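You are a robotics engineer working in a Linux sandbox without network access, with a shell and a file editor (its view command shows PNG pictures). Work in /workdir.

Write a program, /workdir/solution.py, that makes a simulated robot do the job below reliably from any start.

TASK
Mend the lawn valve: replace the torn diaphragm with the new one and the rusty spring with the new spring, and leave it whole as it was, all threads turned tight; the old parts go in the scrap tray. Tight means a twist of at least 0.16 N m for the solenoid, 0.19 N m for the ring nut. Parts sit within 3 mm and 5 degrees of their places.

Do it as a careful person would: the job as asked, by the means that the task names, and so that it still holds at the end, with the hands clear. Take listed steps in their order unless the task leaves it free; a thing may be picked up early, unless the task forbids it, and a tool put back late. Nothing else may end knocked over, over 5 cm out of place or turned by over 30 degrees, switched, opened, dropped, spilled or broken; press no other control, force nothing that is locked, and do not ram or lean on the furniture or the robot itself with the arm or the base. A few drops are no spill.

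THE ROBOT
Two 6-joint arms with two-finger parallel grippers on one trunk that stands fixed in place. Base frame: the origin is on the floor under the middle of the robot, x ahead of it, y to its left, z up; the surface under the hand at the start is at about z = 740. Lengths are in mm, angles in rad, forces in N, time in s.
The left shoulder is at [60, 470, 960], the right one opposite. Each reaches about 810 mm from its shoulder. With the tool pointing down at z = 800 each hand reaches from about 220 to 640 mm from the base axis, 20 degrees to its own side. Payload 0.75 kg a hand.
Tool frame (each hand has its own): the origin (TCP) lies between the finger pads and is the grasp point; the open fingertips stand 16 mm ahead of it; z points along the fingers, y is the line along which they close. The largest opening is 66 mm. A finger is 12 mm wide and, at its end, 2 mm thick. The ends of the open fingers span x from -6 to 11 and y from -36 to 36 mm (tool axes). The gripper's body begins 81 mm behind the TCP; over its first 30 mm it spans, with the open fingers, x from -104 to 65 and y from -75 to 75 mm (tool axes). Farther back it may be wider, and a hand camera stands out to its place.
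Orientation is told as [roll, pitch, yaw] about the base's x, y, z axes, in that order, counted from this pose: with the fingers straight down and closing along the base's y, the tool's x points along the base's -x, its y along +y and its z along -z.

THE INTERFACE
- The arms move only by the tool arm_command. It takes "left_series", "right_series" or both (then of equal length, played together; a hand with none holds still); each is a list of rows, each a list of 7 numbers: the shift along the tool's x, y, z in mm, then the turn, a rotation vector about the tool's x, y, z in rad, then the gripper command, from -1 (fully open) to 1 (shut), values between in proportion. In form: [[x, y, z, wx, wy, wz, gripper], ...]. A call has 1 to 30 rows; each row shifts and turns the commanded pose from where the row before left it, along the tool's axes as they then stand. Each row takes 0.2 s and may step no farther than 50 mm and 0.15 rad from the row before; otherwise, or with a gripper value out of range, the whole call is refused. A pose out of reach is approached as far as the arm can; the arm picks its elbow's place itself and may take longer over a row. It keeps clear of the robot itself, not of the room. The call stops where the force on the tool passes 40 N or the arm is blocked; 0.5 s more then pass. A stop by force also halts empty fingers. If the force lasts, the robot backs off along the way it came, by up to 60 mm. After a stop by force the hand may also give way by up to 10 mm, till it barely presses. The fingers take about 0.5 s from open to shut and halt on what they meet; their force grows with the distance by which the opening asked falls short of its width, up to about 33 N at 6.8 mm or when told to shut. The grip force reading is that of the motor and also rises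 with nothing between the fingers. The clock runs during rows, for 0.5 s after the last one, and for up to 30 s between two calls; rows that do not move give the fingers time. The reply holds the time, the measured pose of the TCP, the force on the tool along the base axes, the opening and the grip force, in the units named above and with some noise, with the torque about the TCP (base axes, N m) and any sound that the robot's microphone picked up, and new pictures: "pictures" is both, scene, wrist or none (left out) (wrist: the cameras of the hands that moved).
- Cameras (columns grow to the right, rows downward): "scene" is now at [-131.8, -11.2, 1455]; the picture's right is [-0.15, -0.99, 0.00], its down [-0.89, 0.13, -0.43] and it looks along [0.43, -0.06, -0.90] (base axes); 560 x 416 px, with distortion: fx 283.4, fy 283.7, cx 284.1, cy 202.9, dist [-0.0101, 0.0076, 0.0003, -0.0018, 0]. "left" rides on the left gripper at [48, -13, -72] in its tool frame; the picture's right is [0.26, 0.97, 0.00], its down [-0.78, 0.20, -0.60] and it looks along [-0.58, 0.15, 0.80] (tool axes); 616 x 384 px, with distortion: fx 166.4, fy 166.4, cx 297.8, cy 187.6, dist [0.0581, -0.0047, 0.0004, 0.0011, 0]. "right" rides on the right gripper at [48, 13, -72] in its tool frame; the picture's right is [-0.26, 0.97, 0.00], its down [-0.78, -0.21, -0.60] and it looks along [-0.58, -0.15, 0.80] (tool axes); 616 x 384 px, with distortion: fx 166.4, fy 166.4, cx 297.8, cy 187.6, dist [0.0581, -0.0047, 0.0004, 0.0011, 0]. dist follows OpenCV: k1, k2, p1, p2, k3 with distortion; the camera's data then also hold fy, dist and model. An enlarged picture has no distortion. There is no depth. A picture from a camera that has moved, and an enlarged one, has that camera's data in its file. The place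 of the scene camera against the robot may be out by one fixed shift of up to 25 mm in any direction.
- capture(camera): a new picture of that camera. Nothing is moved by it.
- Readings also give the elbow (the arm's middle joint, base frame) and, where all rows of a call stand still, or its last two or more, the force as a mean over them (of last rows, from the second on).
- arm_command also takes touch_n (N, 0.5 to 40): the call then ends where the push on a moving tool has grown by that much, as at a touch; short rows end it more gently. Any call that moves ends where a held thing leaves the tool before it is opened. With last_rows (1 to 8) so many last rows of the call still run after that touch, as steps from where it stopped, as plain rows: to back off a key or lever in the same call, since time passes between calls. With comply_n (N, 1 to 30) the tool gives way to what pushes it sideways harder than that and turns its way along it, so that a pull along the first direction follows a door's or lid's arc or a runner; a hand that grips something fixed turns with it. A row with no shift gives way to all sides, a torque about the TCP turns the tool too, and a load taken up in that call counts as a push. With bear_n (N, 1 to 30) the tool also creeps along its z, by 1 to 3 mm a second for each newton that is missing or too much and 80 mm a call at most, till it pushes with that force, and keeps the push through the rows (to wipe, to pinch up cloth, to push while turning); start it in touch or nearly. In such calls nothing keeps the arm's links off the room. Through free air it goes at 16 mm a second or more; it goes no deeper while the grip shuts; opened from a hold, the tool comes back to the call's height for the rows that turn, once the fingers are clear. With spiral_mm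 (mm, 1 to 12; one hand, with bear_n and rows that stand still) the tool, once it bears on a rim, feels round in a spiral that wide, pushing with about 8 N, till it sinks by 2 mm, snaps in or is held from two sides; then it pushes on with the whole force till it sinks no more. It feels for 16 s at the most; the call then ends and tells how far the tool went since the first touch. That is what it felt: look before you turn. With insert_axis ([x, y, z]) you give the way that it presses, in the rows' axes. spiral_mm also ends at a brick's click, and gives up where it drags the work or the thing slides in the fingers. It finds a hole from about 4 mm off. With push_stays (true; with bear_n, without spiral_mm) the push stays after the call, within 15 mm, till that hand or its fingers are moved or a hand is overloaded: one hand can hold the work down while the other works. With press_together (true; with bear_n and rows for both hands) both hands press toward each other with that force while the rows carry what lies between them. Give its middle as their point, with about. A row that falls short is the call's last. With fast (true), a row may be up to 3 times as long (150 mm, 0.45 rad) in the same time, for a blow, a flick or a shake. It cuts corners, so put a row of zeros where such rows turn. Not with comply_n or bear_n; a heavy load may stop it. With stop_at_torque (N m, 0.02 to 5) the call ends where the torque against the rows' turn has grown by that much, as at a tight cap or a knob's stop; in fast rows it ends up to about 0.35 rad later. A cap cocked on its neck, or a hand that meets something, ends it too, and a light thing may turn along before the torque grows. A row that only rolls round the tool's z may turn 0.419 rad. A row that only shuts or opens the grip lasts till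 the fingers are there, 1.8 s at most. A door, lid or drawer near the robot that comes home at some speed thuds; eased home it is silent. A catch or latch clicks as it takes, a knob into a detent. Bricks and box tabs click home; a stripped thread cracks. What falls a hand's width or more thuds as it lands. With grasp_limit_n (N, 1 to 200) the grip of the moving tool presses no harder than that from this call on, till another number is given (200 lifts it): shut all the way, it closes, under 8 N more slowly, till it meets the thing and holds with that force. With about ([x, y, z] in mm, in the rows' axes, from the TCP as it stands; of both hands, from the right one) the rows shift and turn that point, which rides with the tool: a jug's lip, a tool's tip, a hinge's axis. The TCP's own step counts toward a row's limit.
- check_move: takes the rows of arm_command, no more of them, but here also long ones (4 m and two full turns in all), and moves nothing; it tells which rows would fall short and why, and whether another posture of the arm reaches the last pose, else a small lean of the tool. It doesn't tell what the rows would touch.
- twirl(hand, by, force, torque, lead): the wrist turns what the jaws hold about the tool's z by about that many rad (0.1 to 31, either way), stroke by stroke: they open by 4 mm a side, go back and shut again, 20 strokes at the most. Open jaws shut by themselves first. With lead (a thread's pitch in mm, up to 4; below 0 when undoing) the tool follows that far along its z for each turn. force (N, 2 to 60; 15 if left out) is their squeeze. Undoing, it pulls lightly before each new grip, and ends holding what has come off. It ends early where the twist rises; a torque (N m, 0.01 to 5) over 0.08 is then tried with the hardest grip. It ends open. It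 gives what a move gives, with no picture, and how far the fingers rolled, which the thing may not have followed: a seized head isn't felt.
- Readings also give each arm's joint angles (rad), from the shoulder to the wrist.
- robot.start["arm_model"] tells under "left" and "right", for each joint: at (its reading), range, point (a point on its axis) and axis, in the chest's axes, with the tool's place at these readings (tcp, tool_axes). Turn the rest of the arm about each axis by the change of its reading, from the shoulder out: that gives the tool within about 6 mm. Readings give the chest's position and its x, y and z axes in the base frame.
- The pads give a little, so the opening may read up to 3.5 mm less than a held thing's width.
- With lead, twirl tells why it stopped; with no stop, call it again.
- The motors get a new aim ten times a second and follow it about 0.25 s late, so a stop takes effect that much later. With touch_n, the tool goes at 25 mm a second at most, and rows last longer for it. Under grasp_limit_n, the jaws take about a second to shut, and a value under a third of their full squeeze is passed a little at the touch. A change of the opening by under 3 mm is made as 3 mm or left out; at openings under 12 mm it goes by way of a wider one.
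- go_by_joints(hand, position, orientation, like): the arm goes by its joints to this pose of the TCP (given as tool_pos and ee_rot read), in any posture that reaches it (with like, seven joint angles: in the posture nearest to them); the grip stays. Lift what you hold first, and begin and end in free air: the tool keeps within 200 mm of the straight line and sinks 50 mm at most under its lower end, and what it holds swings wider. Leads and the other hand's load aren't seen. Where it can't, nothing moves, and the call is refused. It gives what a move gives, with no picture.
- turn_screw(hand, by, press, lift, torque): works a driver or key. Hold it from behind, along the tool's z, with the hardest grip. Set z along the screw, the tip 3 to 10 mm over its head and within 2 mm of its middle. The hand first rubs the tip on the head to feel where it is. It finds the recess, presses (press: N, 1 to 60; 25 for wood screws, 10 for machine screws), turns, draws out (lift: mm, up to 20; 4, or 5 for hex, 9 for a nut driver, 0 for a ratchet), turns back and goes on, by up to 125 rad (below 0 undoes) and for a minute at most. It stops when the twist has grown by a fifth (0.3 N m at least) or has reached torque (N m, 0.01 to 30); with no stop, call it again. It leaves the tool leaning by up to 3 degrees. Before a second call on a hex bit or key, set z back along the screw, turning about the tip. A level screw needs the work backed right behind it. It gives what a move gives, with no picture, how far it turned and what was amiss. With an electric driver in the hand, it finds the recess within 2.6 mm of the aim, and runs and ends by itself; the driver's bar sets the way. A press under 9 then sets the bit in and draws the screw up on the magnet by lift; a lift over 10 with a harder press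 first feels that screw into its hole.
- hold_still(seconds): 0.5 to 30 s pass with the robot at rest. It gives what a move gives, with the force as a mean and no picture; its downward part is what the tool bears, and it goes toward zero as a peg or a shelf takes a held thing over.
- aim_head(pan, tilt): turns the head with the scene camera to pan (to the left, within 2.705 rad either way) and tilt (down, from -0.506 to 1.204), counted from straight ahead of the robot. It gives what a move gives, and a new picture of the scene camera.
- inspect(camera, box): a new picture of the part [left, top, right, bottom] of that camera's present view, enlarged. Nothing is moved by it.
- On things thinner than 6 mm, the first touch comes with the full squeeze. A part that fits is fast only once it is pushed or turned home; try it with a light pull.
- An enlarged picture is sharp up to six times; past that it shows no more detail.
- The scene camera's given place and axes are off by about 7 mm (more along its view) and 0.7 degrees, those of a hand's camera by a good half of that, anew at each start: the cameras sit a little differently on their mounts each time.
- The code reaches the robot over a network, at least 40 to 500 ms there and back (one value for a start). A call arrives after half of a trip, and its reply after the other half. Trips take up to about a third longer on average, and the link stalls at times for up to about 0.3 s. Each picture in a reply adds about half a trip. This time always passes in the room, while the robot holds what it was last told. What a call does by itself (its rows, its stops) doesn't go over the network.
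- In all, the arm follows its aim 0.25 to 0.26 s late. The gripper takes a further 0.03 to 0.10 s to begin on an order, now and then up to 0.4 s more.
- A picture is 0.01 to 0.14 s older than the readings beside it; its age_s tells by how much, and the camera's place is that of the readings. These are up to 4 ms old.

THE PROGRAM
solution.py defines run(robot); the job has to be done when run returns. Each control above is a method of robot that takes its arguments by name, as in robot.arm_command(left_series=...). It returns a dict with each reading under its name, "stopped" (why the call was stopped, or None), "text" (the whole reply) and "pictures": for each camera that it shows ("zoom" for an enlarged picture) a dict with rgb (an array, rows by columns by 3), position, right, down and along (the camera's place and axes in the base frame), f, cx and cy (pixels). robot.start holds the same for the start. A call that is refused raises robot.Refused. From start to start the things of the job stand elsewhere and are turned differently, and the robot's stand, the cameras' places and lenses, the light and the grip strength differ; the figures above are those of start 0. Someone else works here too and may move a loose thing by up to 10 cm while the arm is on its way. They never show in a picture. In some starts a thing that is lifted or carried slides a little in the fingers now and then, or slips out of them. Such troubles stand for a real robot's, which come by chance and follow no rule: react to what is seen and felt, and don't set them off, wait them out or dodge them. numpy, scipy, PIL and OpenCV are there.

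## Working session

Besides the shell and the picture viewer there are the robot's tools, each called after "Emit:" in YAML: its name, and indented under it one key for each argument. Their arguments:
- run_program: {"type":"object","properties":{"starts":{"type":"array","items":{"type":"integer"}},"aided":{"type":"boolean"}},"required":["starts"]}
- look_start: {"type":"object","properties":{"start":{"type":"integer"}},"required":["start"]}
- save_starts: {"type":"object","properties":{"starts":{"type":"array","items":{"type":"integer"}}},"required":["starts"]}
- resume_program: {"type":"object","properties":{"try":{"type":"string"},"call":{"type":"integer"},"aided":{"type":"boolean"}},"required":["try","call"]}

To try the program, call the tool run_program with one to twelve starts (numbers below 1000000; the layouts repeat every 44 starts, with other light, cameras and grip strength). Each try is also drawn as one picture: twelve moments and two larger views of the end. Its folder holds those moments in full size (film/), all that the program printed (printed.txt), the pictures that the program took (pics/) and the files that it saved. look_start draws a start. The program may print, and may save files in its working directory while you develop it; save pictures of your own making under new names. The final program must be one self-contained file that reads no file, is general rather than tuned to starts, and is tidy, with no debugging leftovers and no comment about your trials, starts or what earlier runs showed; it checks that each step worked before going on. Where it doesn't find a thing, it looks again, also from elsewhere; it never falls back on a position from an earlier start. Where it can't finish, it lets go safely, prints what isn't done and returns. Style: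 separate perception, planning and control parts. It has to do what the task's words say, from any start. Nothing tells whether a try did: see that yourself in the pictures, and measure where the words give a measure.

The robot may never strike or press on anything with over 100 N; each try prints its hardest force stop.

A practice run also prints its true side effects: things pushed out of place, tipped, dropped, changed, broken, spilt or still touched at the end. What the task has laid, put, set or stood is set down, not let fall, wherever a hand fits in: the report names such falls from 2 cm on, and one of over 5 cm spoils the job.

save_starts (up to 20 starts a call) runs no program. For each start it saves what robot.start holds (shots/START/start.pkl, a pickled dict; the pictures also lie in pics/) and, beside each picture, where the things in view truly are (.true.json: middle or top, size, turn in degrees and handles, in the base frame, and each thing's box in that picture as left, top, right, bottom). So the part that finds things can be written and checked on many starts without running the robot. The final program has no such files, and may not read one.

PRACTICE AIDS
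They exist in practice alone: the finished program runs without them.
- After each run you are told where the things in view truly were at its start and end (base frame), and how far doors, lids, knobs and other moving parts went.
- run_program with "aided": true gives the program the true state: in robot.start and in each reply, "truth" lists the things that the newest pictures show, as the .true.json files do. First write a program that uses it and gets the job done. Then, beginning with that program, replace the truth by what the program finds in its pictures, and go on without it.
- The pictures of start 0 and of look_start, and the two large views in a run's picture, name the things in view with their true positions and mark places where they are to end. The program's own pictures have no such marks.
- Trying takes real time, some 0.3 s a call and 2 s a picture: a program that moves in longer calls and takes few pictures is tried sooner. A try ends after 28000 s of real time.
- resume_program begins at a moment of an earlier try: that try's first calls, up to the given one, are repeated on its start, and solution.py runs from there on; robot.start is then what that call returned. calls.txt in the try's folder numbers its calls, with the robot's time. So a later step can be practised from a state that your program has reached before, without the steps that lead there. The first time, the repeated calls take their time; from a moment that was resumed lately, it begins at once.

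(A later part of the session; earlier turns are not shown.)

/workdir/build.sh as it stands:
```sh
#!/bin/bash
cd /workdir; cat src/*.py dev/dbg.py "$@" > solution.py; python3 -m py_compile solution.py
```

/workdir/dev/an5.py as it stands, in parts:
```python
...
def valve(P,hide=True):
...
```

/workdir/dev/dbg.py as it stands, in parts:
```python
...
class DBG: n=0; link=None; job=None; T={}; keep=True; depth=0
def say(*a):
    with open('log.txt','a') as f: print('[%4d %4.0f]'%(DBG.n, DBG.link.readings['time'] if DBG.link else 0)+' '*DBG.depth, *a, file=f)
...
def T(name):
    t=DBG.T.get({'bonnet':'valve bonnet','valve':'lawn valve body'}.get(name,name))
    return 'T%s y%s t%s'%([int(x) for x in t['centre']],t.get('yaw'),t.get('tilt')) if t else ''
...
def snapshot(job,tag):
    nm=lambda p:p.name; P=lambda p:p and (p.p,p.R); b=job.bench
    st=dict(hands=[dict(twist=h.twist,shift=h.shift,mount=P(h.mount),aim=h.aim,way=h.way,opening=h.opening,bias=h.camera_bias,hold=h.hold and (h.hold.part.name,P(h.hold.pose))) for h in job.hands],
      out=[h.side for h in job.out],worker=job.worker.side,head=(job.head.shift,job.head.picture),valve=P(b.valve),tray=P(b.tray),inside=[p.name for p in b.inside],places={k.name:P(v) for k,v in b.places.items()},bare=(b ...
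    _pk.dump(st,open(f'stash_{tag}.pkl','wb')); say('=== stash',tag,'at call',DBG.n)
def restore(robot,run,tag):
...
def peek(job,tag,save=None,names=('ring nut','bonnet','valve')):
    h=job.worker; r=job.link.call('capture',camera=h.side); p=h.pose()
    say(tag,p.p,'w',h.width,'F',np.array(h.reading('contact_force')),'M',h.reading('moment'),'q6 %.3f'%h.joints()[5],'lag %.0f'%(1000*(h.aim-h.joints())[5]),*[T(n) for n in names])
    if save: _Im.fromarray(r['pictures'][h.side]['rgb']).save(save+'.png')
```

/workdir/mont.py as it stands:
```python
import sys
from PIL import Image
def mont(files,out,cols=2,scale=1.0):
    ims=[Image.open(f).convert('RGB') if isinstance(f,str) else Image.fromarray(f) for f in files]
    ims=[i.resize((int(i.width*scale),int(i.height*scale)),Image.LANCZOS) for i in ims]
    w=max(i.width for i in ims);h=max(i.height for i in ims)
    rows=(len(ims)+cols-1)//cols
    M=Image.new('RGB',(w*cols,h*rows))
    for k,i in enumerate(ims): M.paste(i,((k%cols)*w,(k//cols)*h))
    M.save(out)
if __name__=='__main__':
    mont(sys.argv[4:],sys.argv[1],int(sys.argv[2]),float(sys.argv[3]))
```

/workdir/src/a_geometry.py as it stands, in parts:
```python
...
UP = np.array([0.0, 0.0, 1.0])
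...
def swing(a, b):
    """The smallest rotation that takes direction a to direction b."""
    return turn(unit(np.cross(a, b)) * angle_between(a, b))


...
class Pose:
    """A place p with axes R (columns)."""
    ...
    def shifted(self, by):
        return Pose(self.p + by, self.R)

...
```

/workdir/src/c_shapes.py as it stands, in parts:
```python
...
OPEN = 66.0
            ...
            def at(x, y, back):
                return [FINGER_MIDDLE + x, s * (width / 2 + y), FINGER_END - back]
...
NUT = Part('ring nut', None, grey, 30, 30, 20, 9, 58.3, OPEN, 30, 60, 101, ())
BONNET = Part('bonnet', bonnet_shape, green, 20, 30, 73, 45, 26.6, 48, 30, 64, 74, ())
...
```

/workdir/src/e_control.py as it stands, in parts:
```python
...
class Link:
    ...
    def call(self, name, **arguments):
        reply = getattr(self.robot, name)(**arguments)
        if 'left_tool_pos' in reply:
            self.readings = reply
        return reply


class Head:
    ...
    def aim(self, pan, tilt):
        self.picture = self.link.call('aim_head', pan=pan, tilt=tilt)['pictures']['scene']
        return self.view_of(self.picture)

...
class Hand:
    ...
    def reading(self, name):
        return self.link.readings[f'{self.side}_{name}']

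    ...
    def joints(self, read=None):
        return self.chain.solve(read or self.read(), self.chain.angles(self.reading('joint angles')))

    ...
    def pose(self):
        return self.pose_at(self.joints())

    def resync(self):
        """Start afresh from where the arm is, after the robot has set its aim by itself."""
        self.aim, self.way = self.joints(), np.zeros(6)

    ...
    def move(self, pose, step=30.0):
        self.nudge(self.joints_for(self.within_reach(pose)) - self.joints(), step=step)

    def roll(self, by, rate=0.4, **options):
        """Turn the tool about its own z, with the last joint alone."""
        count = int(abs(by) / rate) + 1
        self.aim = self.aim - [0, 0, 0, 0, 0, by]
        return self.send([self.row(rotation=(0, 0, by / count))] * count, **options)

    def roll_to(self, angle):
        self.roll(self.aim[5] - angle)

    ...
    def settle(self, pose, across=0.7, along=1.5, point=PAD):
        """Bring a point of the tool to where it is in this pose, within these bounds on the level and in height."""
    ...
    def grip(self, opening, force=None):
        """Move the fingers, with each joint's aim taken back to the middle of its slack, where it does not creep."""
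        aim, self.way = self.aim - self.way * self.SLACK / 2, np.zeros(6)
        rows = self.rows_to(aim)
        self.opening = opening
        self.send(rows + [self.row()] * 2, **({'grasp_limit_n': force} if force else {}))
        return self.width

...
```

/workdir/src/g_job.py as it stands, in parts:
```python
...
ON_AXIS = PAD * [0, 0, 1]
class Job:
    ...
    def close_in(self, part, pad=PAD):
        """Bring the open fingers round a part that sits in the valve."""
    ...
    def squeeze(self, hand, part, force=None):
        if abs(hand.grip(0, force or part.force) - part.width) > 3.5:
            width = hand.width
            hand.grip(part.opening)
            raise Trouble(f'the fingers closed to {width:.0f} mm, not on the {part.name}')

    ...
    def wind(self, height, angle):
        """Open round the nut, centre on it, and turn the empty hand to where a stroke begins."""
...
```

```bash
cd /workdir
grep "step 7" -A22 runs/030_start0/log.txt | cut -c1-200; echo; grep "step 2" -A12 runs/030_start29/log.txt | cut -c1-200; ls runs/030_start29/*.jpg | head; grep "step 2" -A12 runs/030_start1/log.txt | cut -c1-220; grep -h drawn runs/030_start43/log.txt| cut -c1-220
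```

```text
[ 267  428] #### step 7 put in the new diaphragm
[ 267  428] > pick new diaphragm left
[ 270  431]  grasp left (array([427.6, 165.6, 765.7]), 'tilt', array([ 0.1, -0.7]), 'roll 0.1') cost 0.03 3 checks
[ 276  442]  fit_part new diaphragm 2 [424.9 167.7 753.9] d [-1.3  0.9  2.2] tilt [ 0.2 -0.1] share 0.69 258 T[427, 162, 750] y12.0 t0
[ 280  450]  gripped left [426.7 167.  767.9] tilt [ 0.6 -0. ] w 11.4 12.4 F [-0.5  0.9 -0.2] M [0.09, 0.0, 0.05] lag [  3 -10   6  12  -1   8] q6 0.14
[ 283  454]  fit_held new diaphragm pinch [ 2.4 -0.1 11. ] d [ 0.5 -0.1 -0.1] lean -0.1 was 0.3 share 0.95 83 w 11.4 T[423, 166, 915] y13.0 t1
[ 283  454] > insert new diaphragm
[ 285  459]  plate [304.7  -7.3 742.8] d [ 1.1 -0.3] yaw 120.5 share 0.98 84 T[305, -13, 775] y-59.0 t0
[ 286  459]  fit_held new diaphragm pinch [ 2.5  0.  10.9] d [ 0.1  0.1 -0.1] lean 0.0 was -0.1 share 0.98 84 w 11.4 T[309, -11, 920] y-102.0 t1
[ 288  462]  plate [303.8  -7.  742.8] d [-0.9  0.3] yaw 120.6 share 0.96 79 T[305, -13, 775] y-59.0 t0
[ 295  470]  lowered short -0.3 in 6 calls, off [-0.9 -0.8]
[ 295  470]   left [300.7  -9.  824.9] tilt [-0.4 -0.3] w 11.4 11.7 F [0.1 1.1 6.1] M [0.21, 0.1, -0.05] lag [-3  6 10 -6 -4  4] q6 -1.47
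[ 299  475] plate [303.9  -6.9 742.8] d [0.1 0.1] yaw 120.6 share 0.96 75 T[305, -13, 775] y-59.0 t0
[ 302  479] sits new diaphragm False T[304, -13, 810] y-103.0 t0 T[305, -13, 775] y-59.0 t0
[ 304  482] > pick new diaphragm left
[ 304  482]  TROUBLE in pick neither hand can get at the new diaphragm
[ 305  483] > pick new diaphragm left
[ 305  483]  TROUBLE in pick neither hand can get at the new diaphragm
[ 307  486] > pick new diaphragm left
[ 307  486]  TROUBLE in pick neither hand can get at the new diaphragm
[ 307  486] apshot(job,k+1)
                             ~~~~~~~~~~~^^^^^^^^^^^^^^
  File "solution.py", line 1652, in attempt

[  71   75] #### step 2 bring the valve within easy reach
[  73   80] plate [ 247.  -141.1  737.9] d [10.5  1.7] yaw 85.3 share 0.23 82 T[462, 27, 775] y-81.0 t0
[  73   80] > find_valve
[  77   84]  plate [241.4 -93.5 737.9] d [ 1.4 -9.5] yaw 88.1 share 0.16 80 T[462, 27, 775] y-81.0 t0
[  82   90]  plate [ 245.8 -123.9  737.9] d [9.8 8.1] yaw 83.1 share 0.47 96 T[462, 27, 775] y-81.0 t0
[  98  114]  plate [237.8   3.1 737.9] d [  1.8 -28.9] yaw 82.5 share 0.31 75 T[462, 27, 775] y-81.0 t0
[ 103  120]  plate [240.2 -11.1 737.9] d [ 0.2 16.9] yaw 81.9 share 0.50 82 T[462, 27, 775] y-81.0 t0
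[ 122  152]  plate [ 237.8 -158.5  737.9] d [-2.2  1.5] yaw 103.2 share 0.62 55 T[462, 27, 775] y-81.0 t0
[ 125  160] plate [ 241.3 -157.6  737.9] d [3.4 0.9] yaw 93.9 share 0.09 57 T[462, 27, 775] y-81.0 t0
[ 125  160] > find_valve
[ 129  164]  plate [245.3 -48.  737.9] d [  5.3 -12. ] yaw 89.8 share 0.11 88 T[462, 27, 775] y-81.0 t0
[ 134  170]  plate [ 245.3 -124.3  737.9] d [ 9.3 11.7] yaw 83.1 share 0.47 94 T[462, 27, 775] y-81.0 t0
[ 150  194]  plate [245.1  32.1 737.9] d [9.1 0.1] yaw 80.5 share 0.47 89 T[462, 27, 775] y-81.0 t0
runs/030_start29/z_0008_whole0.jpg
runs/030_start29/z_0010_whole0.jpg
runs/030_start29/z_0011_whole0.jpg
runs/030_start29/z_0022_whole0.jpg
runs/030_start29/z_0048_new_diaphragm0.jpg
runs/030_start29/z_0049_new_diaphragm0.jpg
runs/030_start29/z_0053_new_diaphragm0.jpg
runs/030_start29/z_0059_new_spring0.jpg
runs/030_start29/z_0060_new_spring0.jpg
runs/030_start29/z_0061_new_spring0.jpg
[  40   44] #### step 2 bring the valve within easy reach
[  42   48] plate [461.9  31.1 741.7] d [-1.  -0.9] yaw 68.4 share 0.99 90 T[462, 32, 775] y-113.0 t0
[  47   52] plate [464.   30.6 742. ] d [ 2.1 -1. ] yaw 68.4 share 1.00 89 T[462, 32, 775] y-113.0 t0
[  47   52] plate [460.3  32.2 742. ] d [-1.6  0.5] yaw 68.4 share 1.00 81 T[462, 32, 775] y-113.0 t0
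[  47   52] sighted [462.2  31.4 742. ] twist [0.3 0.5] mount [ 48.4 -14.6 -72.2] [ 0.1  0.7 -0.2] dist 595
[  56   67] gripped left [462.7  30.4 821.1] tilt [-2.6 -2.4] w 58.3 32.9 F [-5.8  7.3 -0.2] M [-0.2, -0.11, 0.0] lag [  2 -30  28   0  -8   1] q6 -0.00
[  64   73] drawn by [-20.8  22.6  -0. ] in 8 left [439.5  55.  821.3] tilt [-3.1 -2.7] w 58.3 32.9 F [-2.4  2.6 -2.1] M [-0.23, -0.35, -0.03] lag [  2 -11  -7   2  19   1] q6 -0.00
[  68   78] plate [439.8  56.4 742. ] d [0.8 0.4] yaw 68.7 share 1.00 95 T[440, 56, 775] y-113.0 t0
[  73   82] plate [439.6  55.7 741.5] d [-0.5  0.6] yaw 68.8 share 0.99 92 T[440, 56, 775] y-113.0 t0
[  73   82] plate [439.8  55.9 741.5] d [-0.3  0.7] yaw 68.8 share 0.95 91 T[440, 56, 775] y-113.0 t0
[  73   82] sighted [439.7  55.8 741.5] twist [0.1 0.5] mount [ 48.5 -14.6 -72.2] [ 0.   0.7 -0.2] dist 562
[  73   82] === stash 3 at call 73
[  73   82] #### step 3 unscrew the ring nut
[  61   68] drawn by [-20.9 -25.9  -0. ] in 9 right [413.4 -30.4 822.4] tilt [ 2.9 -2.5] w 58.3 33.1 F [-6.  -7.6  0.3] M [0.33, 0.01, 0.03] lag [ -1 -12   8  -2  -3   3] q6 -0.03
```

```bash
cd /workdir && grep "step 7" -A75 runs/030_start11/log.txt | grep -v "plate\|settle took" | cut -c1-200; tail -3 runs/030_start11/calls.txt; tail -2 runs/030_start1/calls.txt
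```

```text
[ 278  336] #### step 7 put in the new diaphragm
[ 278  336] > pick new diaphragm left
[ 281  340]  grasp left (array([460.1, 273. , 770.6]), 'tilt', array([ 8.9, 18.8]), 'roll 0.0') cost 0.36 3 checks
[ 287  349]  fit_part new diaphragm 2 [454.3 274.1 758.5] d [ 0.4 -1.8  0.3] tilt [ 9. 19.] share 0.73 256 T[453, 272, 756] y-144.0 t22
[ 297  360]  gripped left [460.3 271.  771.8] tilt [ 8.7 19.2] w 11.8 10.9 F [-2.4  1.2  0.4] M [0.07, -0.08, -0.01] lag [ 2 -9  4  8 -5 -4] q6 0.01
[ 300  363]  fit_held new diaphragm pinch [ 0.6  0.4 12.9] d [-0.9  0.4  1.1] lean 0.7 was 0.1 share 0.97 78 w 11.5 T[451, 272, 917] y-145.0 t22
[ 300  363] > insert new diaphragm
[ 303  365]  fit_held new diaphragm pinch [ 0.6  0.4 12.7] d [-0.  -0.1 -0.2] lean 0.3 was 0.7 share 0.97 78 w 11.5 T[364, 84, 922] y-160.0 t3
[ 315  377]  lowered short -0.9 in 7 calls, off [-0.1 -0.8]
[ 315  377]   left [367.2  83.2 824.7] tilt [-0.2  0.4] w 11.5 10.8 F [-0.2  2.3  3. ] M [0.05, 0.0, -0.09] lag [ -5   2  12 -10  -8  -5] q6 0.21
[ 322  383] sits new diaphragm True T[364, 80, 810] y-160.0 t0 T[364, 81, 775] y-130.0 t0
[ 322  383] === stash 8 at call 322
[ 322  383] #### step 8 put in the new spring
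[ 322  383] > pick new spring left
[ 323  383]  grasp left (array([404. , 249.2, 762.3]), 'tilt', array([-12.1,  38.1]), 'roll 0.9') cost 2.80 1 checks
[ 330  396]  fit_part new spring 2 [401.2 245.4 752.4] d [ 6.7 -0.7 -2.2] tilt [-84.4 -21.4] share 0.62 126 T[400, 244, 750] y-168.0 t90
[ 331  396]  grasp left (array([400.7, 255.1, 760. ]), 'tilt', array([-37.9,   3.3]), 'roll 2.6') cost 3.90 1 checks
[ 336  401]  fit_part new spring 2 [399.1 241.  752. ] d [-2.1 -4.4 -0.4] tilt [-87.1 -19.7] share 0.84 128 T[400, 244, 750] y-168.0 t90
[ 339  407]  gripped left [398.9 250.8 760.7] tilt [-40.3   4. ] w 19.2 9.8 F [-1.   0.6  0.9] M [0.02, -0.01, -0.03] lag [ 5  0 -3 15  3  6] q6 1.17
[ 342  410]  fit_held new spring pinch [ 0.9 -0.1 10.8] d [ 0.  -0.1 -1.2] lean -49.9 was -51.3 share 0.80 55 w 19.2 T[400, 244, 920] y-168.0 t90
[ 342  410] places new spring [[272, 148], [532, 504], [264, -32], [488, 212]]
[ 342  410] > set_down left  
[ 356  430]  lowered short 7.4 in 9 calls, off [ 1.8 -4.9]
[ 356  430]   left [277.8 150.1 760.3] tilt [-44.1  25.9] w 19.2 9.9 F [0.2 0.5 2.3] M [0.04, -0.03, -0.04] lag [8 5 3 5 1 1] q6 -2.63
[ 358  433] > pick new spring left
[ 359  433]  grasp left (array([274.8, 141.3, 765.4]), 'tilt', array([0., 0.]), 'roll -0.1') cost 0.11 1 checks
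[ 364  438]  fit_part new spring 2 [277.1 146.4 752. ] d [ 3.3  3.3 -0.8] tilt [-0.2 -0.6] share 0.63 127 T[274, 143, 751] y-49.0 t180
[ 370  446]  gripped left [277.7 144.9 765. ] tilt [-0.1 -0.3] w 19.5 10.1 F [ 1.  -1.5  0.3] M [0.09, 0.08, 0.05] lag [  4 -11   6  -9   2 -10] q6 -0.05
[ 373  449]  fit_held new spring pinch [ 7.7 -3.   2. ] d [ 6.1 -3.  -9.5] lean -4.5 was 0.3 share 0.54 52 w 19.5 T[273, 145, 919] y-50.0 t180
[ 373  449] > insert new spring
[ 376  451]  fit_held new spring pinch [ 2.5 -0.7  9.2] d [-5.3  2.3  7.2] lean 2.0 was -4.5 share 0.78 50 w 19.5 T[371, 77, 917] y-29.0 t176
[ 393  467]  lowered short -0.7 in 11 calls, off [ 0.2 -1. ]
[ 393  467]   left [369.9  83.1 825.7] tilt [-1.   3.5] w 19.5 9.7 F [ 1.9 -2.   4.1] M [0.13, -0.01, -0.05] lag [  9   0   9 -10   0  -8] q6 0.18
[ 400  473] sits new spring True T[364, 81, 816] y-30.0 t180 T[364, 81, 775] y-130.0 t0
[ 400  473] === stash 9 at call 400
[ 400  473] #### step 9 put the bonnet back
[ 400  473] > pick bonnet left
[ 401  473]  grasp left (array([573.7, 389.3, 797.4]), 'tilt', array([0., 0.]), 'roll -0.1') cost 0.01 1 checks
[ 408  485]  fit_part bonnet 2 [570.6 389.8 777.9] d [-1.1  0.   0.1] tilt [ 0.2 -0.2] share 0.96 228 T[571, 390, 759] y-106.0 t0
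[ 422  498]  gripped left [573.6 390.1 795.8] tilt [ 0.5 -0.5] w 26.7 32.8 F [ 0.3  0.5 -0.6] M [0.06, -0.06, 0.03] lag [  6 -12  -1  11   0  -7] q6 -0.09
[ 425  501]  fit_held bonnet pinch [ 2.   0.1 10.8] d [-0.8  0.1  1.5] lean -0.6 was -0.2 share 0.94 101 w 26.7 T[569, 391, 896] y-106.0 t1
[ 425  501] > insert bonnet
[ 428  505]  fit_held bonnet pinch [ 1.8  0.1 11.3] d [-0.3  0.   0.5] lean -0.9 was -0.6 share 0.98 101 w 26.7 T[367, 83, 908] y-130.0 t2
[ 453  527]  lowered short 2.4 in 11 calls, off [-0.5  0.1]
[ 453  527]   left [368.1  83.8 863.1] tilt [-0.3 -0.9] w 26.7 33.1 F [ 4.3 -4.4 -2.9] M [0.09, 0.03, -0.07] lag [ -3 -27   9  -8  -3  -7] q6 0.24
[ 460  533] sits bonnet True T[365, 80, 823] y-129.0 t0 T[364, 81, 775] y-130.0 t0
[ 460  533] === stash 10 at call 460
458 531.3 s inspect
459 533.0 s arm_command
460 533.2 s inspect
587 624.9 s arm_command
588 625.0 s inspect
```

```bash
cd /workdir && cat > dev/t1.py <<'EOF'
def run(robot):
    job=restore(robot,'030_start11',10); hand=job.worker; N=('ring nut','bonnet','solenoid','valve')
    job.close_in(NUT._replace(seat=69), ON_AXIS); h=69.0
    for stroke in range(6):
        job.wind(h, hand.ROLL_END); job.squeeze(hand,NUT)
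        hand.move(hand.pose().shifted(-UP*3), step=10)
        peek(job,'start %d'%stroke,names=N); ok=True
        for k in range(3):
            ok=hand.roll(2*hand.ROLL_END/3, 0.25, may_stop=True, stop_at_torque=0.2)
            peek(job,' part %d'%k,names=N[:2])
            if not ok: break
        if not ok: break
        h=max(h-2.6,60)
    snapshot(job,'nut'); say(hand.link.readings['text'][:600])
EOF
./build.sh dev/t1.py
```

```text
(no output)
```

Emit:
resume_program:
  try: "030_start11"
  call: 460
  aided: true

```text
start 11: the program ran to its end; ended at 635 s after 89 calls; force stops 0; side effects: sv nut is still touched; picture: runs/031_start11/film.png
truly, at the start (base frame, mm): lawn valve body middle [364.0, 81.0, 775.0], turned -130.0 degrees; new diaphragm middle [453.0, 272.0, 756.0], turned -144.0 degrees; new spring middle [400.0, 244.0, 750.0], turned -168.0 degrees; valve bonnet middle [364.0, 81.0, 823.0], turned -130.0 degrees; solenoid middle [364.0, 81.0, 856.0], turned -130.0 degrees; ring nut middle [364.0, 81.0, 810.0], turned -130.0 degrees; scrap top [332.0, -247.0, 744.0], turned -76.0 degrees; diffuser middle [260.0, -100.0, 752.0], turned -79.0 degrees; scrap tray middle [332.0, -247.0, 754.0], turned -76.0 degrees; valve spares board middle [376.0, 351.0, 744.0], turned -82.0 degrees; leaflet middle [694.0, 46.0, 873.0], turned -82.0 degrees; diffuser middle [460.0, -420.0, 752.0], turned -4.0 degrees
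truly, at the end (base frame, mm): lawn valve body middle [364.0, 81.0, 775.0], turned -130.0 degrees; valve bonnet middle [365.0, 81.0, 823.0], turned -129.0 degrees; solenoid middle [365.0, 81.0, 856.0], turned -129.0 degrees; ring nut middle [364.0, 81.0, 810.0], turned -16.0 degrees; torn diaphragm middle [344.0, -277.0, 754.0], turned 168.0 degrees; rusty spring middle [329.0, -221.0, 755.0], turned -65.0 degrees; scrap top [335.0, -248.0, 744.0], turned -76.0 degrees; diffuser middle [260.0, -100.0, 752.0], turned -79.0 degrees; valve spares board middle [376.0, 351.0, 744.0], turned -82.0 degrees; diffuser middle [460.0, -420.0, 752.0], turned -4.0 degrees; leaflet middle [694.0, 46.0, 873.0], turned -82.0 degrees; scrap tray middle [335.0, -248.0, 754.0], turned -76.0 degrees; carbon mini cartridge middle [580.0, -460.0, 783.0], turned 10.0 degrees
```

```bash
cd /workdir && grep -v "plate\|settle took\|gripped" runs/031_start11/log.txt | cut -c1-230; tail -2 runs/031_start11/calls.txt
```

```text
[ 484  558] start 0 [367.1  83.4 831. ] w 57.4 F [-0.3 -0.3  8.3] M [0.05, 0.28, -0.04] q6 2.752 lag -7 T[364, 81, 819] y47.0 t0 T[365, 80, 823] y-129.0 t0 T[365, 80, 856] y-129.0 t0 T[364, 81, 775] y-130.0 t0
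[ 486  561]  part 0 [365.1  85.2 830. ] w 57.4 F [-3.5  3.5  8.2] M [0.52, 0.05, 0.16] q6 0.928 lag -16 T[364, 81, 819] y-58.0 t0 T[365, 80, 823] y-129.0 t0
[ 488  564]  part 1 [367.4  86.6 828.7] w 57.4 F [-2.6  3.1  6.7] M [0.17, -0.42, 0.08] q6 -0.898 lag -23 T[364, 81, 818] y-163.0 t0 T[365, 80, 823] y-129.0 t0
[ 490  566]  part 2 [368.1  84.2 827.8] w 57.4 F [-0.7 -0.1  2.3] M [0.33, -0.22, 0.13] q6 -2.731 lag -23 T[364, 81, 817] y93.0 t0 T[365, 80, 823] y-129.0 t0
[ 505  582] start 1 [366.6  85.9 828.5] w 57.4 F [-0.6  1.6  8.4] M [0.26, 0.16, 0.07] q6 2.755 lag -5 T[364, 81, 817] y92.0 t0 T[365, 80, 823] y-129.0 t0 T[365, 80, 856] y-129.0 t0 T[364, 81, 775] y-130.0 t0
[ 507  586]  part 0 [367.5  84.9 827.6] w 57.4 F [-3.8  4.   5.7] M [0.44, -0.12, 0.12] q6 0.932 lag -15 T[364, 81, 816] y-12.0 t0 T[365, 80, 823] y-129.0 t0
[ 509  588]  part 1 [366.8  84.1 826.3] w 57.4 F [-1.4 -0.2  4.5] M [-0.02, -0.24, 0.14] q6 -0.893 lag -23 T[364, 81, 815] y-117.0 t0 T[365, 80, 823] y-129.0 t0
[ 511  591]  part 2 [365.9  85.4 825.8] w 57.4 F [-3.4  3.8  3.1] M [0.53, -0.37, 0.1] q6 -2.729 lag -21 T[364, 81, 814] y138.0 t0 T[365, 80, 823] y-129.0 t0
[ 524  605] start 2 [366.7  85.1 825.7] w 57.4 F [-0.7 -0.4 10.4] M [0.05, 0.3, -0.02] q6 2.761 lag -11 T[364, 81, 814] y138.0 t0 T[365, 80, 823] y-129.0 t0 T[365, 80, 856] y-129.0 t0 T[364, 81, 775] y-130.0 t0
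[ 526  609]  part 0 [366.8  85.2 825. ] w 57.4 F [-4.5  4.4  5.6] M [0.47, -0.03, 0.16] q6 0.936 lag -20 T[364, 81, 813] y33.0 t0 T[365, 80, 823] y-129.0 t0
[ 528  611]  part 1 [366.8  84.9 824.1] w 57.4 F [-3.6  4.3  4.8] M [-0.12, -0.39, 0.12] q6 -0.890 lag -26 T[364, 81, 812] y-72.0 t0 T[365, 80, 823] y-129.0 t0
[ 530  614]  part 2 [366.6  84.7 823. ] w 57.4 F [-3.3  2.6  4.5] M [0.26, -0.24, 0.07] q6 -2.725 lag -25 T[364, 81, 812] y-177.0 t0 T[365, 80, 823] y-129.0 t0
[ 545  630] start 3 [367.3  83.7 823.1] w 57.4 F [ 0.5 -2.3 11.5] M [0.16, 0.42, -0.01] q6 2.754 lag -9 T[364, 81, 812] y-177.0 t0 T[365, 81, 823] y-129.0 t0 T[365, 81, 856] y-129.0 t0 T[364, 81, 775] y-130.0 t0
[ 547  632]  part 0 [365.4  84.9 822.3] w 57.4 F [-5.   4.7 10.1] M [-0.17, 0.0, 0.16] q6 0.936 lag -24 T[364, 81, 811] y79.0 t0 T[365, 81, 823] y-129.0 t0
[ 548  635] STOPPED arm_command stopped in row 8 (left hand): the torque grew by the amount asked; the commanded pose is now the measured one
[ 549  635]  part 1 [366.7  85.5 821.1] w 57.7 F [ 1.4 -0.5 -1.1] M [0.01, 0.24, -0.85] q6 -0.738 lag 0 T[364, 81, 810] y-16.0 t0 T[365, 81, 823] y-129.0 t0
[ 549  635] === stash nut at call 549
[ 549  635] time: 634.7
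left_tool_pos: [366.7, 85.5, 821.1]
left_ee_rot: [-0.009, 0.038, -1.653]
left_contact_force: [1.4, -0.5, -1.1]
left_moment: [0.01, 0.24, -0.85]
left_gripper_width: 57.7
left_grip_force: 32.5
left_joint angles: [0.906, 0.667, 0.0, 1.382, -0.023, 1.126, -0.737]
left_elbow: [203.0, 287.1, 1159.2]
right_tool_pos: [294.9, -471.5, 999.2]
right_ee_rot: [-0.07, -0.011, 0.014]
right_contact_force: [0.8, -0.4, 0.3]
right_moment: [0.01, 0.02, -0.02]
right_gripper_width: 27.6
right_grip_force: 0.1
right_joint angles: [0.054, -0.396, 0.0, 2.171, -0.073, 1.36, 0.056]
right_elbow: [-0.9, -473.0, 
548 634.7 s arm_command
549 634.9 s capture
```

```bash
cd /workdir && tail -8 runs/031_start11/calls.txt; cat > dev/t2.py <<'EOF'
def run(robot):
    job=restore(robot,'031_start11','nut'); hand=job.worker; N=('ring nut','bonnet','solenoid','valve')
    hand.resync(); hand.aim=hand.aim+np.array([0,0,0,0,0,-0.024])
    def p(tag):
        r=job.link.call('capture',camera=hand.side)
        say(tag,'aim %.3f q6 %.3f lag %.0f'%(hand.aim[5],hand.joints()[5],1000*(hand.aim-hand.joints())[5]),'Mz',hand.reading('moment')[2],'w',hand.width,*[DBG.T[n].get('yaw') for n in ('ring nut','valve bonnet','solenoid','lawn valve body')])
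    hand.roll(1.0,0.25); p('a')
    for k in range(45):
        hand.roll(0.04); p(k)
        if abs(hand.aim-hand.joints())[5]>0.17: break
    hand.roll_to(hand.joints()[5]); p('relaxed')
    hand.grip(OPEN); p('open')
    hand.move(hand.pose().shifted(UP*38),step=10); hand.opening=48
    hand.roll_to(1.5)
    R=hand.pose().R; R=swing(R[:,2],-UP)@R
    hand.settle(Pose(job.bench.valve.at(UP*(64+45))-R@ON_AXIS,R),0.7,1.5,ON_AXIS)
    job.squeeze(hand,BONNET); p('sol')
    for k in range(30):
        hand.roll(0.015); p(k)
EOF
./build.sh dev/t2.py
```

```text
542 626.8 s arm_command
543 628.7 s arm_command
544 629.5 s arm_command
545 629.7 s capture
546 632.0 s arm_command
547 632.2 s capture
548 634.7 s arm_command
549 634.9 s capture
```

Emit:
resume_program:
  try: "031_start11"
  call: 547
  aided: true

```text
start 11: the program ran to its end; ended at 732 s after 164 calls; force stops 0; side effects: sv solenoid is still touched; picture: runs/032_start11/film.png
truly, at the start (base frame, mm): lawn valve body middle [364.0, 81.0, 775.0], turned -130.0 degrees; new diaphragm middle [453.0, 272.0, 756.0], turned -144.0 degrees; new spring middle [400.0, 244.0, 750.0], turned -168.0 degrees; valve bonnet middle [364.0, 81.0, 823.0], turned -130.0 degrees; solenoid middle [364.0, 81.0, 856.0], turned -130.0 degrees; ring nut middle [364.0, 81.0, 810.0], turned -130.0 degrees; scrap top [332.0, -247.0, 744.0], turned -76.0 degrees; diffuser middle [260.0, -100.0, 752.0], turned -79.0 degrees; scrap tray middle [332.0, -247.0, 754.0], turned -76.0 degrees; valve spares board middle [376.0, 351.0, 744.0], turned -82.0 degrees; leaflet middle [694.0, 46.0, 873.0], turned -82.0 degrees; diffuser middle [460.0, -420.0, 752.0], turned -4.0 degrees
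truly, at the end (base frame, mm): lawn valve body middle [364.0, 81.0, 775.0], turned -131.0 degrees; valve bonnet middle [364.0, 81.0, 823.0], turned -133.0 degrees; solenoid middle [364.0, 81.0, 856.0], turned -133.0 degrees; ring nut middle [364.0, 81.0, 810.0], turned -21.0 degrees; torn diaphragm middle [344.0, -277.0, 754.0], turned 168.0 degrees; rusty spring middle [329.0, -221.0, 755.0], turned -65.0 degrees; scrap top [335.0, -248.0, 744.0], turned -76.0 degrees; diffuser middle [260.0, -100.0, 752.0], turned -79.0 degrees; valve spares board middle [376.0, 351.0, 744.0], turned -82.0 degrees; diffuser middle [460.0, -420.0, 752.0], turned -4.0 degrees; leaflet middle [694.0, 46.0, 873.0], turned -82.0 degrees; scrap tray middle [335.0, -248.0, 754.0], turned -76.0 degrees; carbon mini cartridge middle [580.0, -460.0, 783.0], turned 10.0 degrees
```

```bash
cd /workdir && grep -v "plate\|settle took\|gripped" runs/032_start11/log.txt | cut -c13-100 | awk 'NR<4 || NR>10'
```

```text
a aim -0.091 q6 -0.069 lag -23 Mz 0.16 w 57.4 21.0 -129.0 -129.0 -130.0
0 aim -0.131 q6 -0.112 lag -19 Mz 0.12 w 57.4 19.0 -129.0 -129.0 -130.0
1 aim -0.171 q6 -0.149 lag -22 Mz 0.14 w 57.4 16.0 -129.0 -129.0 -130.0
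9 aim -0.491 q6 -0.463 lag -28 Mz 0.11 w 57.4 -2.0 -129.0 -129.0 -130.0
10 aim -0.531 q6 -0.505 lag -26 Mz 0.19 w 57.4 -4.0 -129.0 -129.0 -130.0
11 aim -0.571 q6 -0.541 lag -30 Mz 0.27 w 57.4 -6.0 -129.0 -129.0 -130.0
12 aim -0.611 q6 -0.577 lag -35 Mz 0.42 w 57.4 -8.0 -130.0 -130.0 -130.0
13 aim -0.651 q6 -0.616 lag -35 Mz 0.52 w 57.4 -10.0 -130.0 -130.0 -130.0
14 aim -0.691 q6 -0.645 lag -47 Mz 0.67 w 57.4 -12.0 -130.0 -130.0 -130.0
15 aim -0.731 q6 -0.684 lag -47 Mz 0.91 w 57.4 -13.0 -130.0 -130.0 -130.0
16 aim -0.771 q6 -0.722 lag -49 Mz 1.03 w 57.4 -14.0 -130.0 -130.0 -130.0
17 aim -0.811 q6 -0.755 lag -56 Mz 1.1 w 57.7 -15.0 -130.0 -130.0 -130.0
18 aim -0.851 q6 -0.794 lag -57 Mz 1.25 w 57.7 -16.0 -130.0 -130.0 -130.0
19 aim -0.891 q6 -0.837 lag -55 Mz 1.19 w 58.0 -16.0 -130.0 -130.0 -130.0
20 aim -0.931 q6 -0.874 lag -57 Mz 1.19 w 58.0 -16.0 -130.0 -130.0 -130.0
21 aim -0.971 q6 -0.924 lag -47 Mz 1.09 w 58.3 -17.0 -130.0 -130.0 -130.0
22 aim -1.011 q6 -0.960 lag -51 Mz 1.02 w 58.0 -17.0 -131.0 -131.0 -130.0
23 aim -1.051 q6 -1.005 lag -46 Mz 0.88 w 57.7 -17.0 -131.0 -131.0 -130.0
24 aim -1.091 q6 -1.046 lag -46 Mz 1.12 w 57.4 -18.0 -131.0 -131.0 -130.0
25 aim -1.131 q6 -1.081 lag -50 Mz 1.01 w 57.4 -18.0 -131.0 -131.0 -130.0
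26 aim -1.171 q6 -1.120 lag -51 Mz 1.11 w 57.4 -18.0 -131.0 -131.0 -130.0
27 aim -1.211 q6 -1.154 lag -57 Mz 1.18 w 57.4 -18.0 -131.0 -131.0 -130.0
28 aim -1.251 q6 -1.195 lag -56 Mz 1.21 w 57.0 -18.0 -131.0 -131.0 -130.0
29 aim -1.291 q6 -1.221 lag -70 Mz 1.56 w 57.0 -19.0 -131.0 -131.0 -131.0
30 aim -1.331 q6 -1.290 lag -41 Mz 0.72 w 55.8 -20.0 -132.0 -132.0 -131.0
31 aim -1.371 q6 -1.326 lag -46 Mz 0.94 w 55.2 -20.0 -132.0 -132.0 -131.0
32 aim -1.411 q6 -1.366 lag -45 Mz 0.99 w 54.6 -20.0 -132.0 -132.0 -131.0
33 aim -1.451 q6 -1.405 lag -46 Mz 0.85 w 54.2 -21.0 -132.0 -132.0 -131.0
34 aim -1.491 q6 -1.441 lag -50 Mz 0.95 w 53.9 -21.0 -132.0 -132.0 -131.0
35 aim -1.531 q6 -1.503 lag -29 Mz 0.33 w 52.1 -21.0 -132.0 -132.0 -131.0
36 aim -1.571 q6 -1.538 lag -34 Mz 0.62 w 51.1 -21.0 -132.0 -132.0 -131.0
37 aim -1.611 q6 -1.572 lag -39 Mz 0.57 w 50.5 -21.0 -132.0 -132.0 -131.0
38 aim -1.651 q6 -1.614 lag -38 Mz 0.65 w 49.3 -21.0 -132.0 -132.0 -131.0
39 aim -1.691 q6 -1.651 lag -40 Mz 0.83 w 48.7 -21.0 -132.0 -132.0 -131.0
40 aim -1.731 q6 -1.712 lag -20 Mz 0.16 w 46.5 -21.0 -132.0 -132.0 -131.0
41 aim -1.771 q6 -1.741 lag -30 Mz 0.35 w 45.3 -21.0 -132.0 -132.0 -131.0
42 aim -1.811 q6 -1.783 lag -28 Mz 0.42 w 44.0 -21.0 -132.0 -132.0 -131.0
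43 aim -1.851 q6 -1.814 lag -37 Mz 0.5 w 42.8 -21.0 -132.0 -132.0 -131.0
44 aim -1.891 q6 -1.850 lag -41 Mz 0.54 w 41.9 -21.0 -132.0 -132.0 -131.0
relaxed aim -1.850 q6 -1.847 lag -3 Mz -0.38 w 41.9 -21.0 -132.0 -132.0 -131.0
open aim -1.850 q6 -1.839 lag -11 Mz -0.15 w 65.7 -21.0 -132.0 -132.0 -131.0
sol aim 1.483 q6 1.497 lag -15 Mz 0.01 w 26.4 -21.0 -132.0 -132.0 -131.0
0 aim 1.468 q6 1.495 lag -27 Mz 0.25 w 26.4 -21.0 -132.0 -132.0 -131.0
1 aim 1.453 q6 1.490 lag -38 Mz 0.62 w 26.4 -21.0 -132.0 -132.0 -131.0
2 aim 1.438 q6 1.482 lag -44 Mz 0.71 w 26.4 -21.0 -132.0 -132.0 -131.0
3 aim 1.423 q6 1.462 lag -39 Mz 0.64 w 26.4 -21.0 -132.0 -132.0 -131.0
4 aim 1.408 q6 1.449 lag -41 Mz 0.66 w 26.4 -21.0 -132.0 -133.0 -131.0
5 aim 1.393 q6 1.433 lag -40 Mz 0.6 w 26.7 -21.0 -132.0 -133.0 -131.0
6 aim 1.378 q6 1.419 lag -41 Mz 0.62 w 26.7 -21.0 -132.0 -133.0 -131.0
7 aim 1.363 q6 1.404 lag -41 Mz 0.66 w 26.7 -21.0 -133.0 -133.0 -131.0
8 aim 1.348 q6 1.388 lag -41 Mz 0.64 w 26.7 -21.0 -133.0 -133.0 -131.0
9 aim 1.333 q6 1.370 lag -38 Mz 0.63 w 26.7 -21.0 -133.0 -133.0 -131.0
10 aim 1.318 q6 1.357 lag -39 Mz 0.57 w 26.7 -21.0 -133.0 -133.0 -131.0
11 aim 1.303 q6 1.341 lag -38 Mz 0.59 w 26.7 -21.0 -133.0 -133.0 -131.0
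12 aim 1.288 q6 1.326 lag -38 Mz 0.58 w 26.7 -21.0 -133.0 -133.0 -131.0
13 aim 1.273 q6 1.313 lag -40 Mz 0.55 w 26.7 -21.0 -133.0 -133.0 -131.0
14 aim 1.258 q6 1.290 lag -32 Mz 0.53 w 26.7 -21.0 -133.0 -133.0 -131.0
15 aim 1.243 q6 1.278 lag -36 Mz 0.52 w 26.7 -21.0 -133.0 -133.0 -131.0
16 aim 1.228 q6 1.266 lag -39 Mz 0.52 w 26.7 -21.0 -133.0 -133.0 -131.0
17 aim 1.213 q6 1.246 lag -34 Mz 0.43 w 26.4 -21.0 -133.0 -133.0 -131.0
18 aim 1.198 q6 1.235 lag -38 Mz 0.42 w 26.7 -21.0 -133.0 -133.0 -131.0
19 aim 1.183 q6 1.218 lag -35 Mz 0.47 w 26.7 -21.0 -133.0 -133.0 -131.0
20 aim 1.168 q6 1.203 lag -36 Mz 0.51 w 26.4 -21.0 -133.0 -133.0 -131.0
21 aim 1.153 q6 1.187 lag -34 Mz 0.52 w 26.4 -21.0 -133.0 -133.0 -131.0
22 aim 1.138 q6 1.175 lag -38 Mz 0.58 w 26.4 -21.0 -133.0 -133.0 -131.0
23 aim 1.123 q6 1.162 lag -40 Mz 0.59 w 26.4 -21.0 -133.0 -133.0 -131.0
24 aim 1.108 q6 1.143 lag -35 Mz 0.65 w 26.4 -21.0 -133.0 -133.0 -131.0
25 aim 1.093 q6 1.134 lag -41 Mz 0.61 w 26.4 -21.0 -133.0 -133.0 -131.0
26 aim 1.078 q6 1.115 lag -37 Mz 0.6 w 26.4 -21.0 -133.0 -133.0 -131.0
27 aim 1.063 q6 1.099 lag -37 Mz 0.69 w 26.4 -21.0 -133.0 -133.0 -131.0
28 aim 1.048 q6 1.085 lag -38 Mz 0.67 w 26.4 -21.0 -133.0 -133.0 -131.0
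29 aim 1.033 q6 1.075 lag -43 Mz 0.73 w 26.7 -21.0 -133.0 -133.0 -131.0
```

```bash
cd /workdir
head -22 runs/030_start29/log.txt | cut -c1-170; python3 mont.py /tmp/m.png 3 0.7 runs/030_start29/pics/003_scene.png runs/030_start29/pics/004_zoom.png runs/030_start29/z_00{08,10,11,22}_whole0.jpg
```

```text
[   0    0] #### step 0 find the valve
[   4    6] whole [451.   24.5 742.3] tilt [-0.  -0.5] share 0.93 T[462, 27, 775] y-81.0 t0
[   4    6] > introduce left 
[   8   11]  whole [481.5  34.4 749.6] tilt [3.  1.4] share 0.55 T[462, 27, 775] y-81.0 t0
[  10   11]  whole [483.3  36.3 738.3] tilt [-1.6 -0.2] share 0.55 T[462, 27, 775] y-81.0 t0
[  11   11]  whole [ 236.6 -147.3  741.8] tilt [-1.2 -0.1] share 0.71 T[462, 27, 775] y-81.0 t0
[  17   19] > introduce right 
[  22   29]  whole [ 213.6 -126.3  742.9] tilt [-0.3 -0.6] share 0.40 T[462, 27, 775] y-81.0 t0
[  24   29]  whole [443.3  45.3 736.4] tilt [1.9 1.1] share 0.95 T[462, 27, 775] y-81.0 t0
[  30   36] === stash 1 at call 30
[  30   36] #### step 1 find the spares and the scrap tray
[  30   36] > find_tray
[  42   52] > find new diaphragm
[  48   59]  fit_part new diaphragm 1 [250.  148.  747.4] d [0. 0. 0.] tilt [0. 0.] share 0.00 0 T[460, 309, 758] y-12.0 t0
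[  49   59]  fit_part new diaphragm 1 [461.3 732.9 750.8] d [ 11.3 -25.1   3.3] tilt [-4.7 13.5] share 0.15 124 T[460, 309, 758] y-12.0 t0
[  53   64]  fit_part new diaphragm 1 [488.2 292.  769.9] d [-21.8   4.   22.5] tilt [ 5.6 -5.3] share 0.97 125 T[460, 309, 758] y-12.0 t0
[  53   64] > find new spring
[  59   68]  fit_part new spring 1 [366.   95.5 744.5] d [-6.  -0.5 -4.9] tilt [-3.5  6.4] share 0.39 64 T[372, 393, 751] y-10.0 t0
[  60   68]  fit_part new spring 1 [264.4 -46.4 748.5] d [ 0.4 -0.4 -0.9] tilt [-84.6 -17.9] share 0.63 60 T[372, 393, 751] y-10.0 t0
[  61   68]  fit_part new spring 1 [ 448.9 -589.5  744.1] d [-7.1  4.5 -5.4] tilt [ 0. -0.] share 0.22 64 T[372, 393, 751] y-10.0 t0
[  62   68]  fit_part new spring 1 [ 478.1 -343.1  750.9] d [4.1 0.9 1.5] tilt [92.9 -9.1] share 0.50 64 T[372, 393, 751] y-10.0 t0
[  63   68]  fit_part new spring 1 [501.6  49.9 753.6] d [ 7.6 -8.1  4.2] tilt [ 5.8 -0.4] share 0.67 64 T[372, 393, 751] y-10.0 t0Traceback (most recent call last):
  File "/workdir/mont.py", line 12, in <module>
    mont(sys.argv[4:],sys.argv[1],int(sys.argv[2]),float(sys.argv[3]))
    ~~~~^^^^^^^^^^^^^^^^^^^^^^^^^^^^^^^^^^^^^^^^^^^^^^^^^^^^^^^^^^^^^^
  File "/workdir/mont.py", line 4, in mont
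    ims=[Image.open(f).convert('RGB') if isinstance(f,str) else Image.fromarray(f) for f in files]
         ~~~~~~~~~~^^^
    fp = builtins.open(filename, "rb")
FileNotFoundError: [Errno 2] No such file or directory: 'runs/030_start29/pics/003_scene.png'
```

View /tmp/m.png

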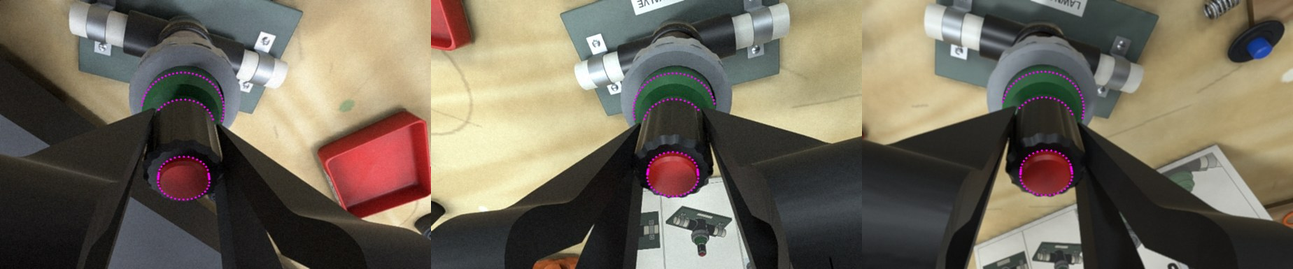

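```bash
cd /workdir && python3 mont.py /tmp/m.png 2 0.9 runs/030_start29/z_00{08,10,11,22}_whole0.jpg
```

```text
(no output)
```

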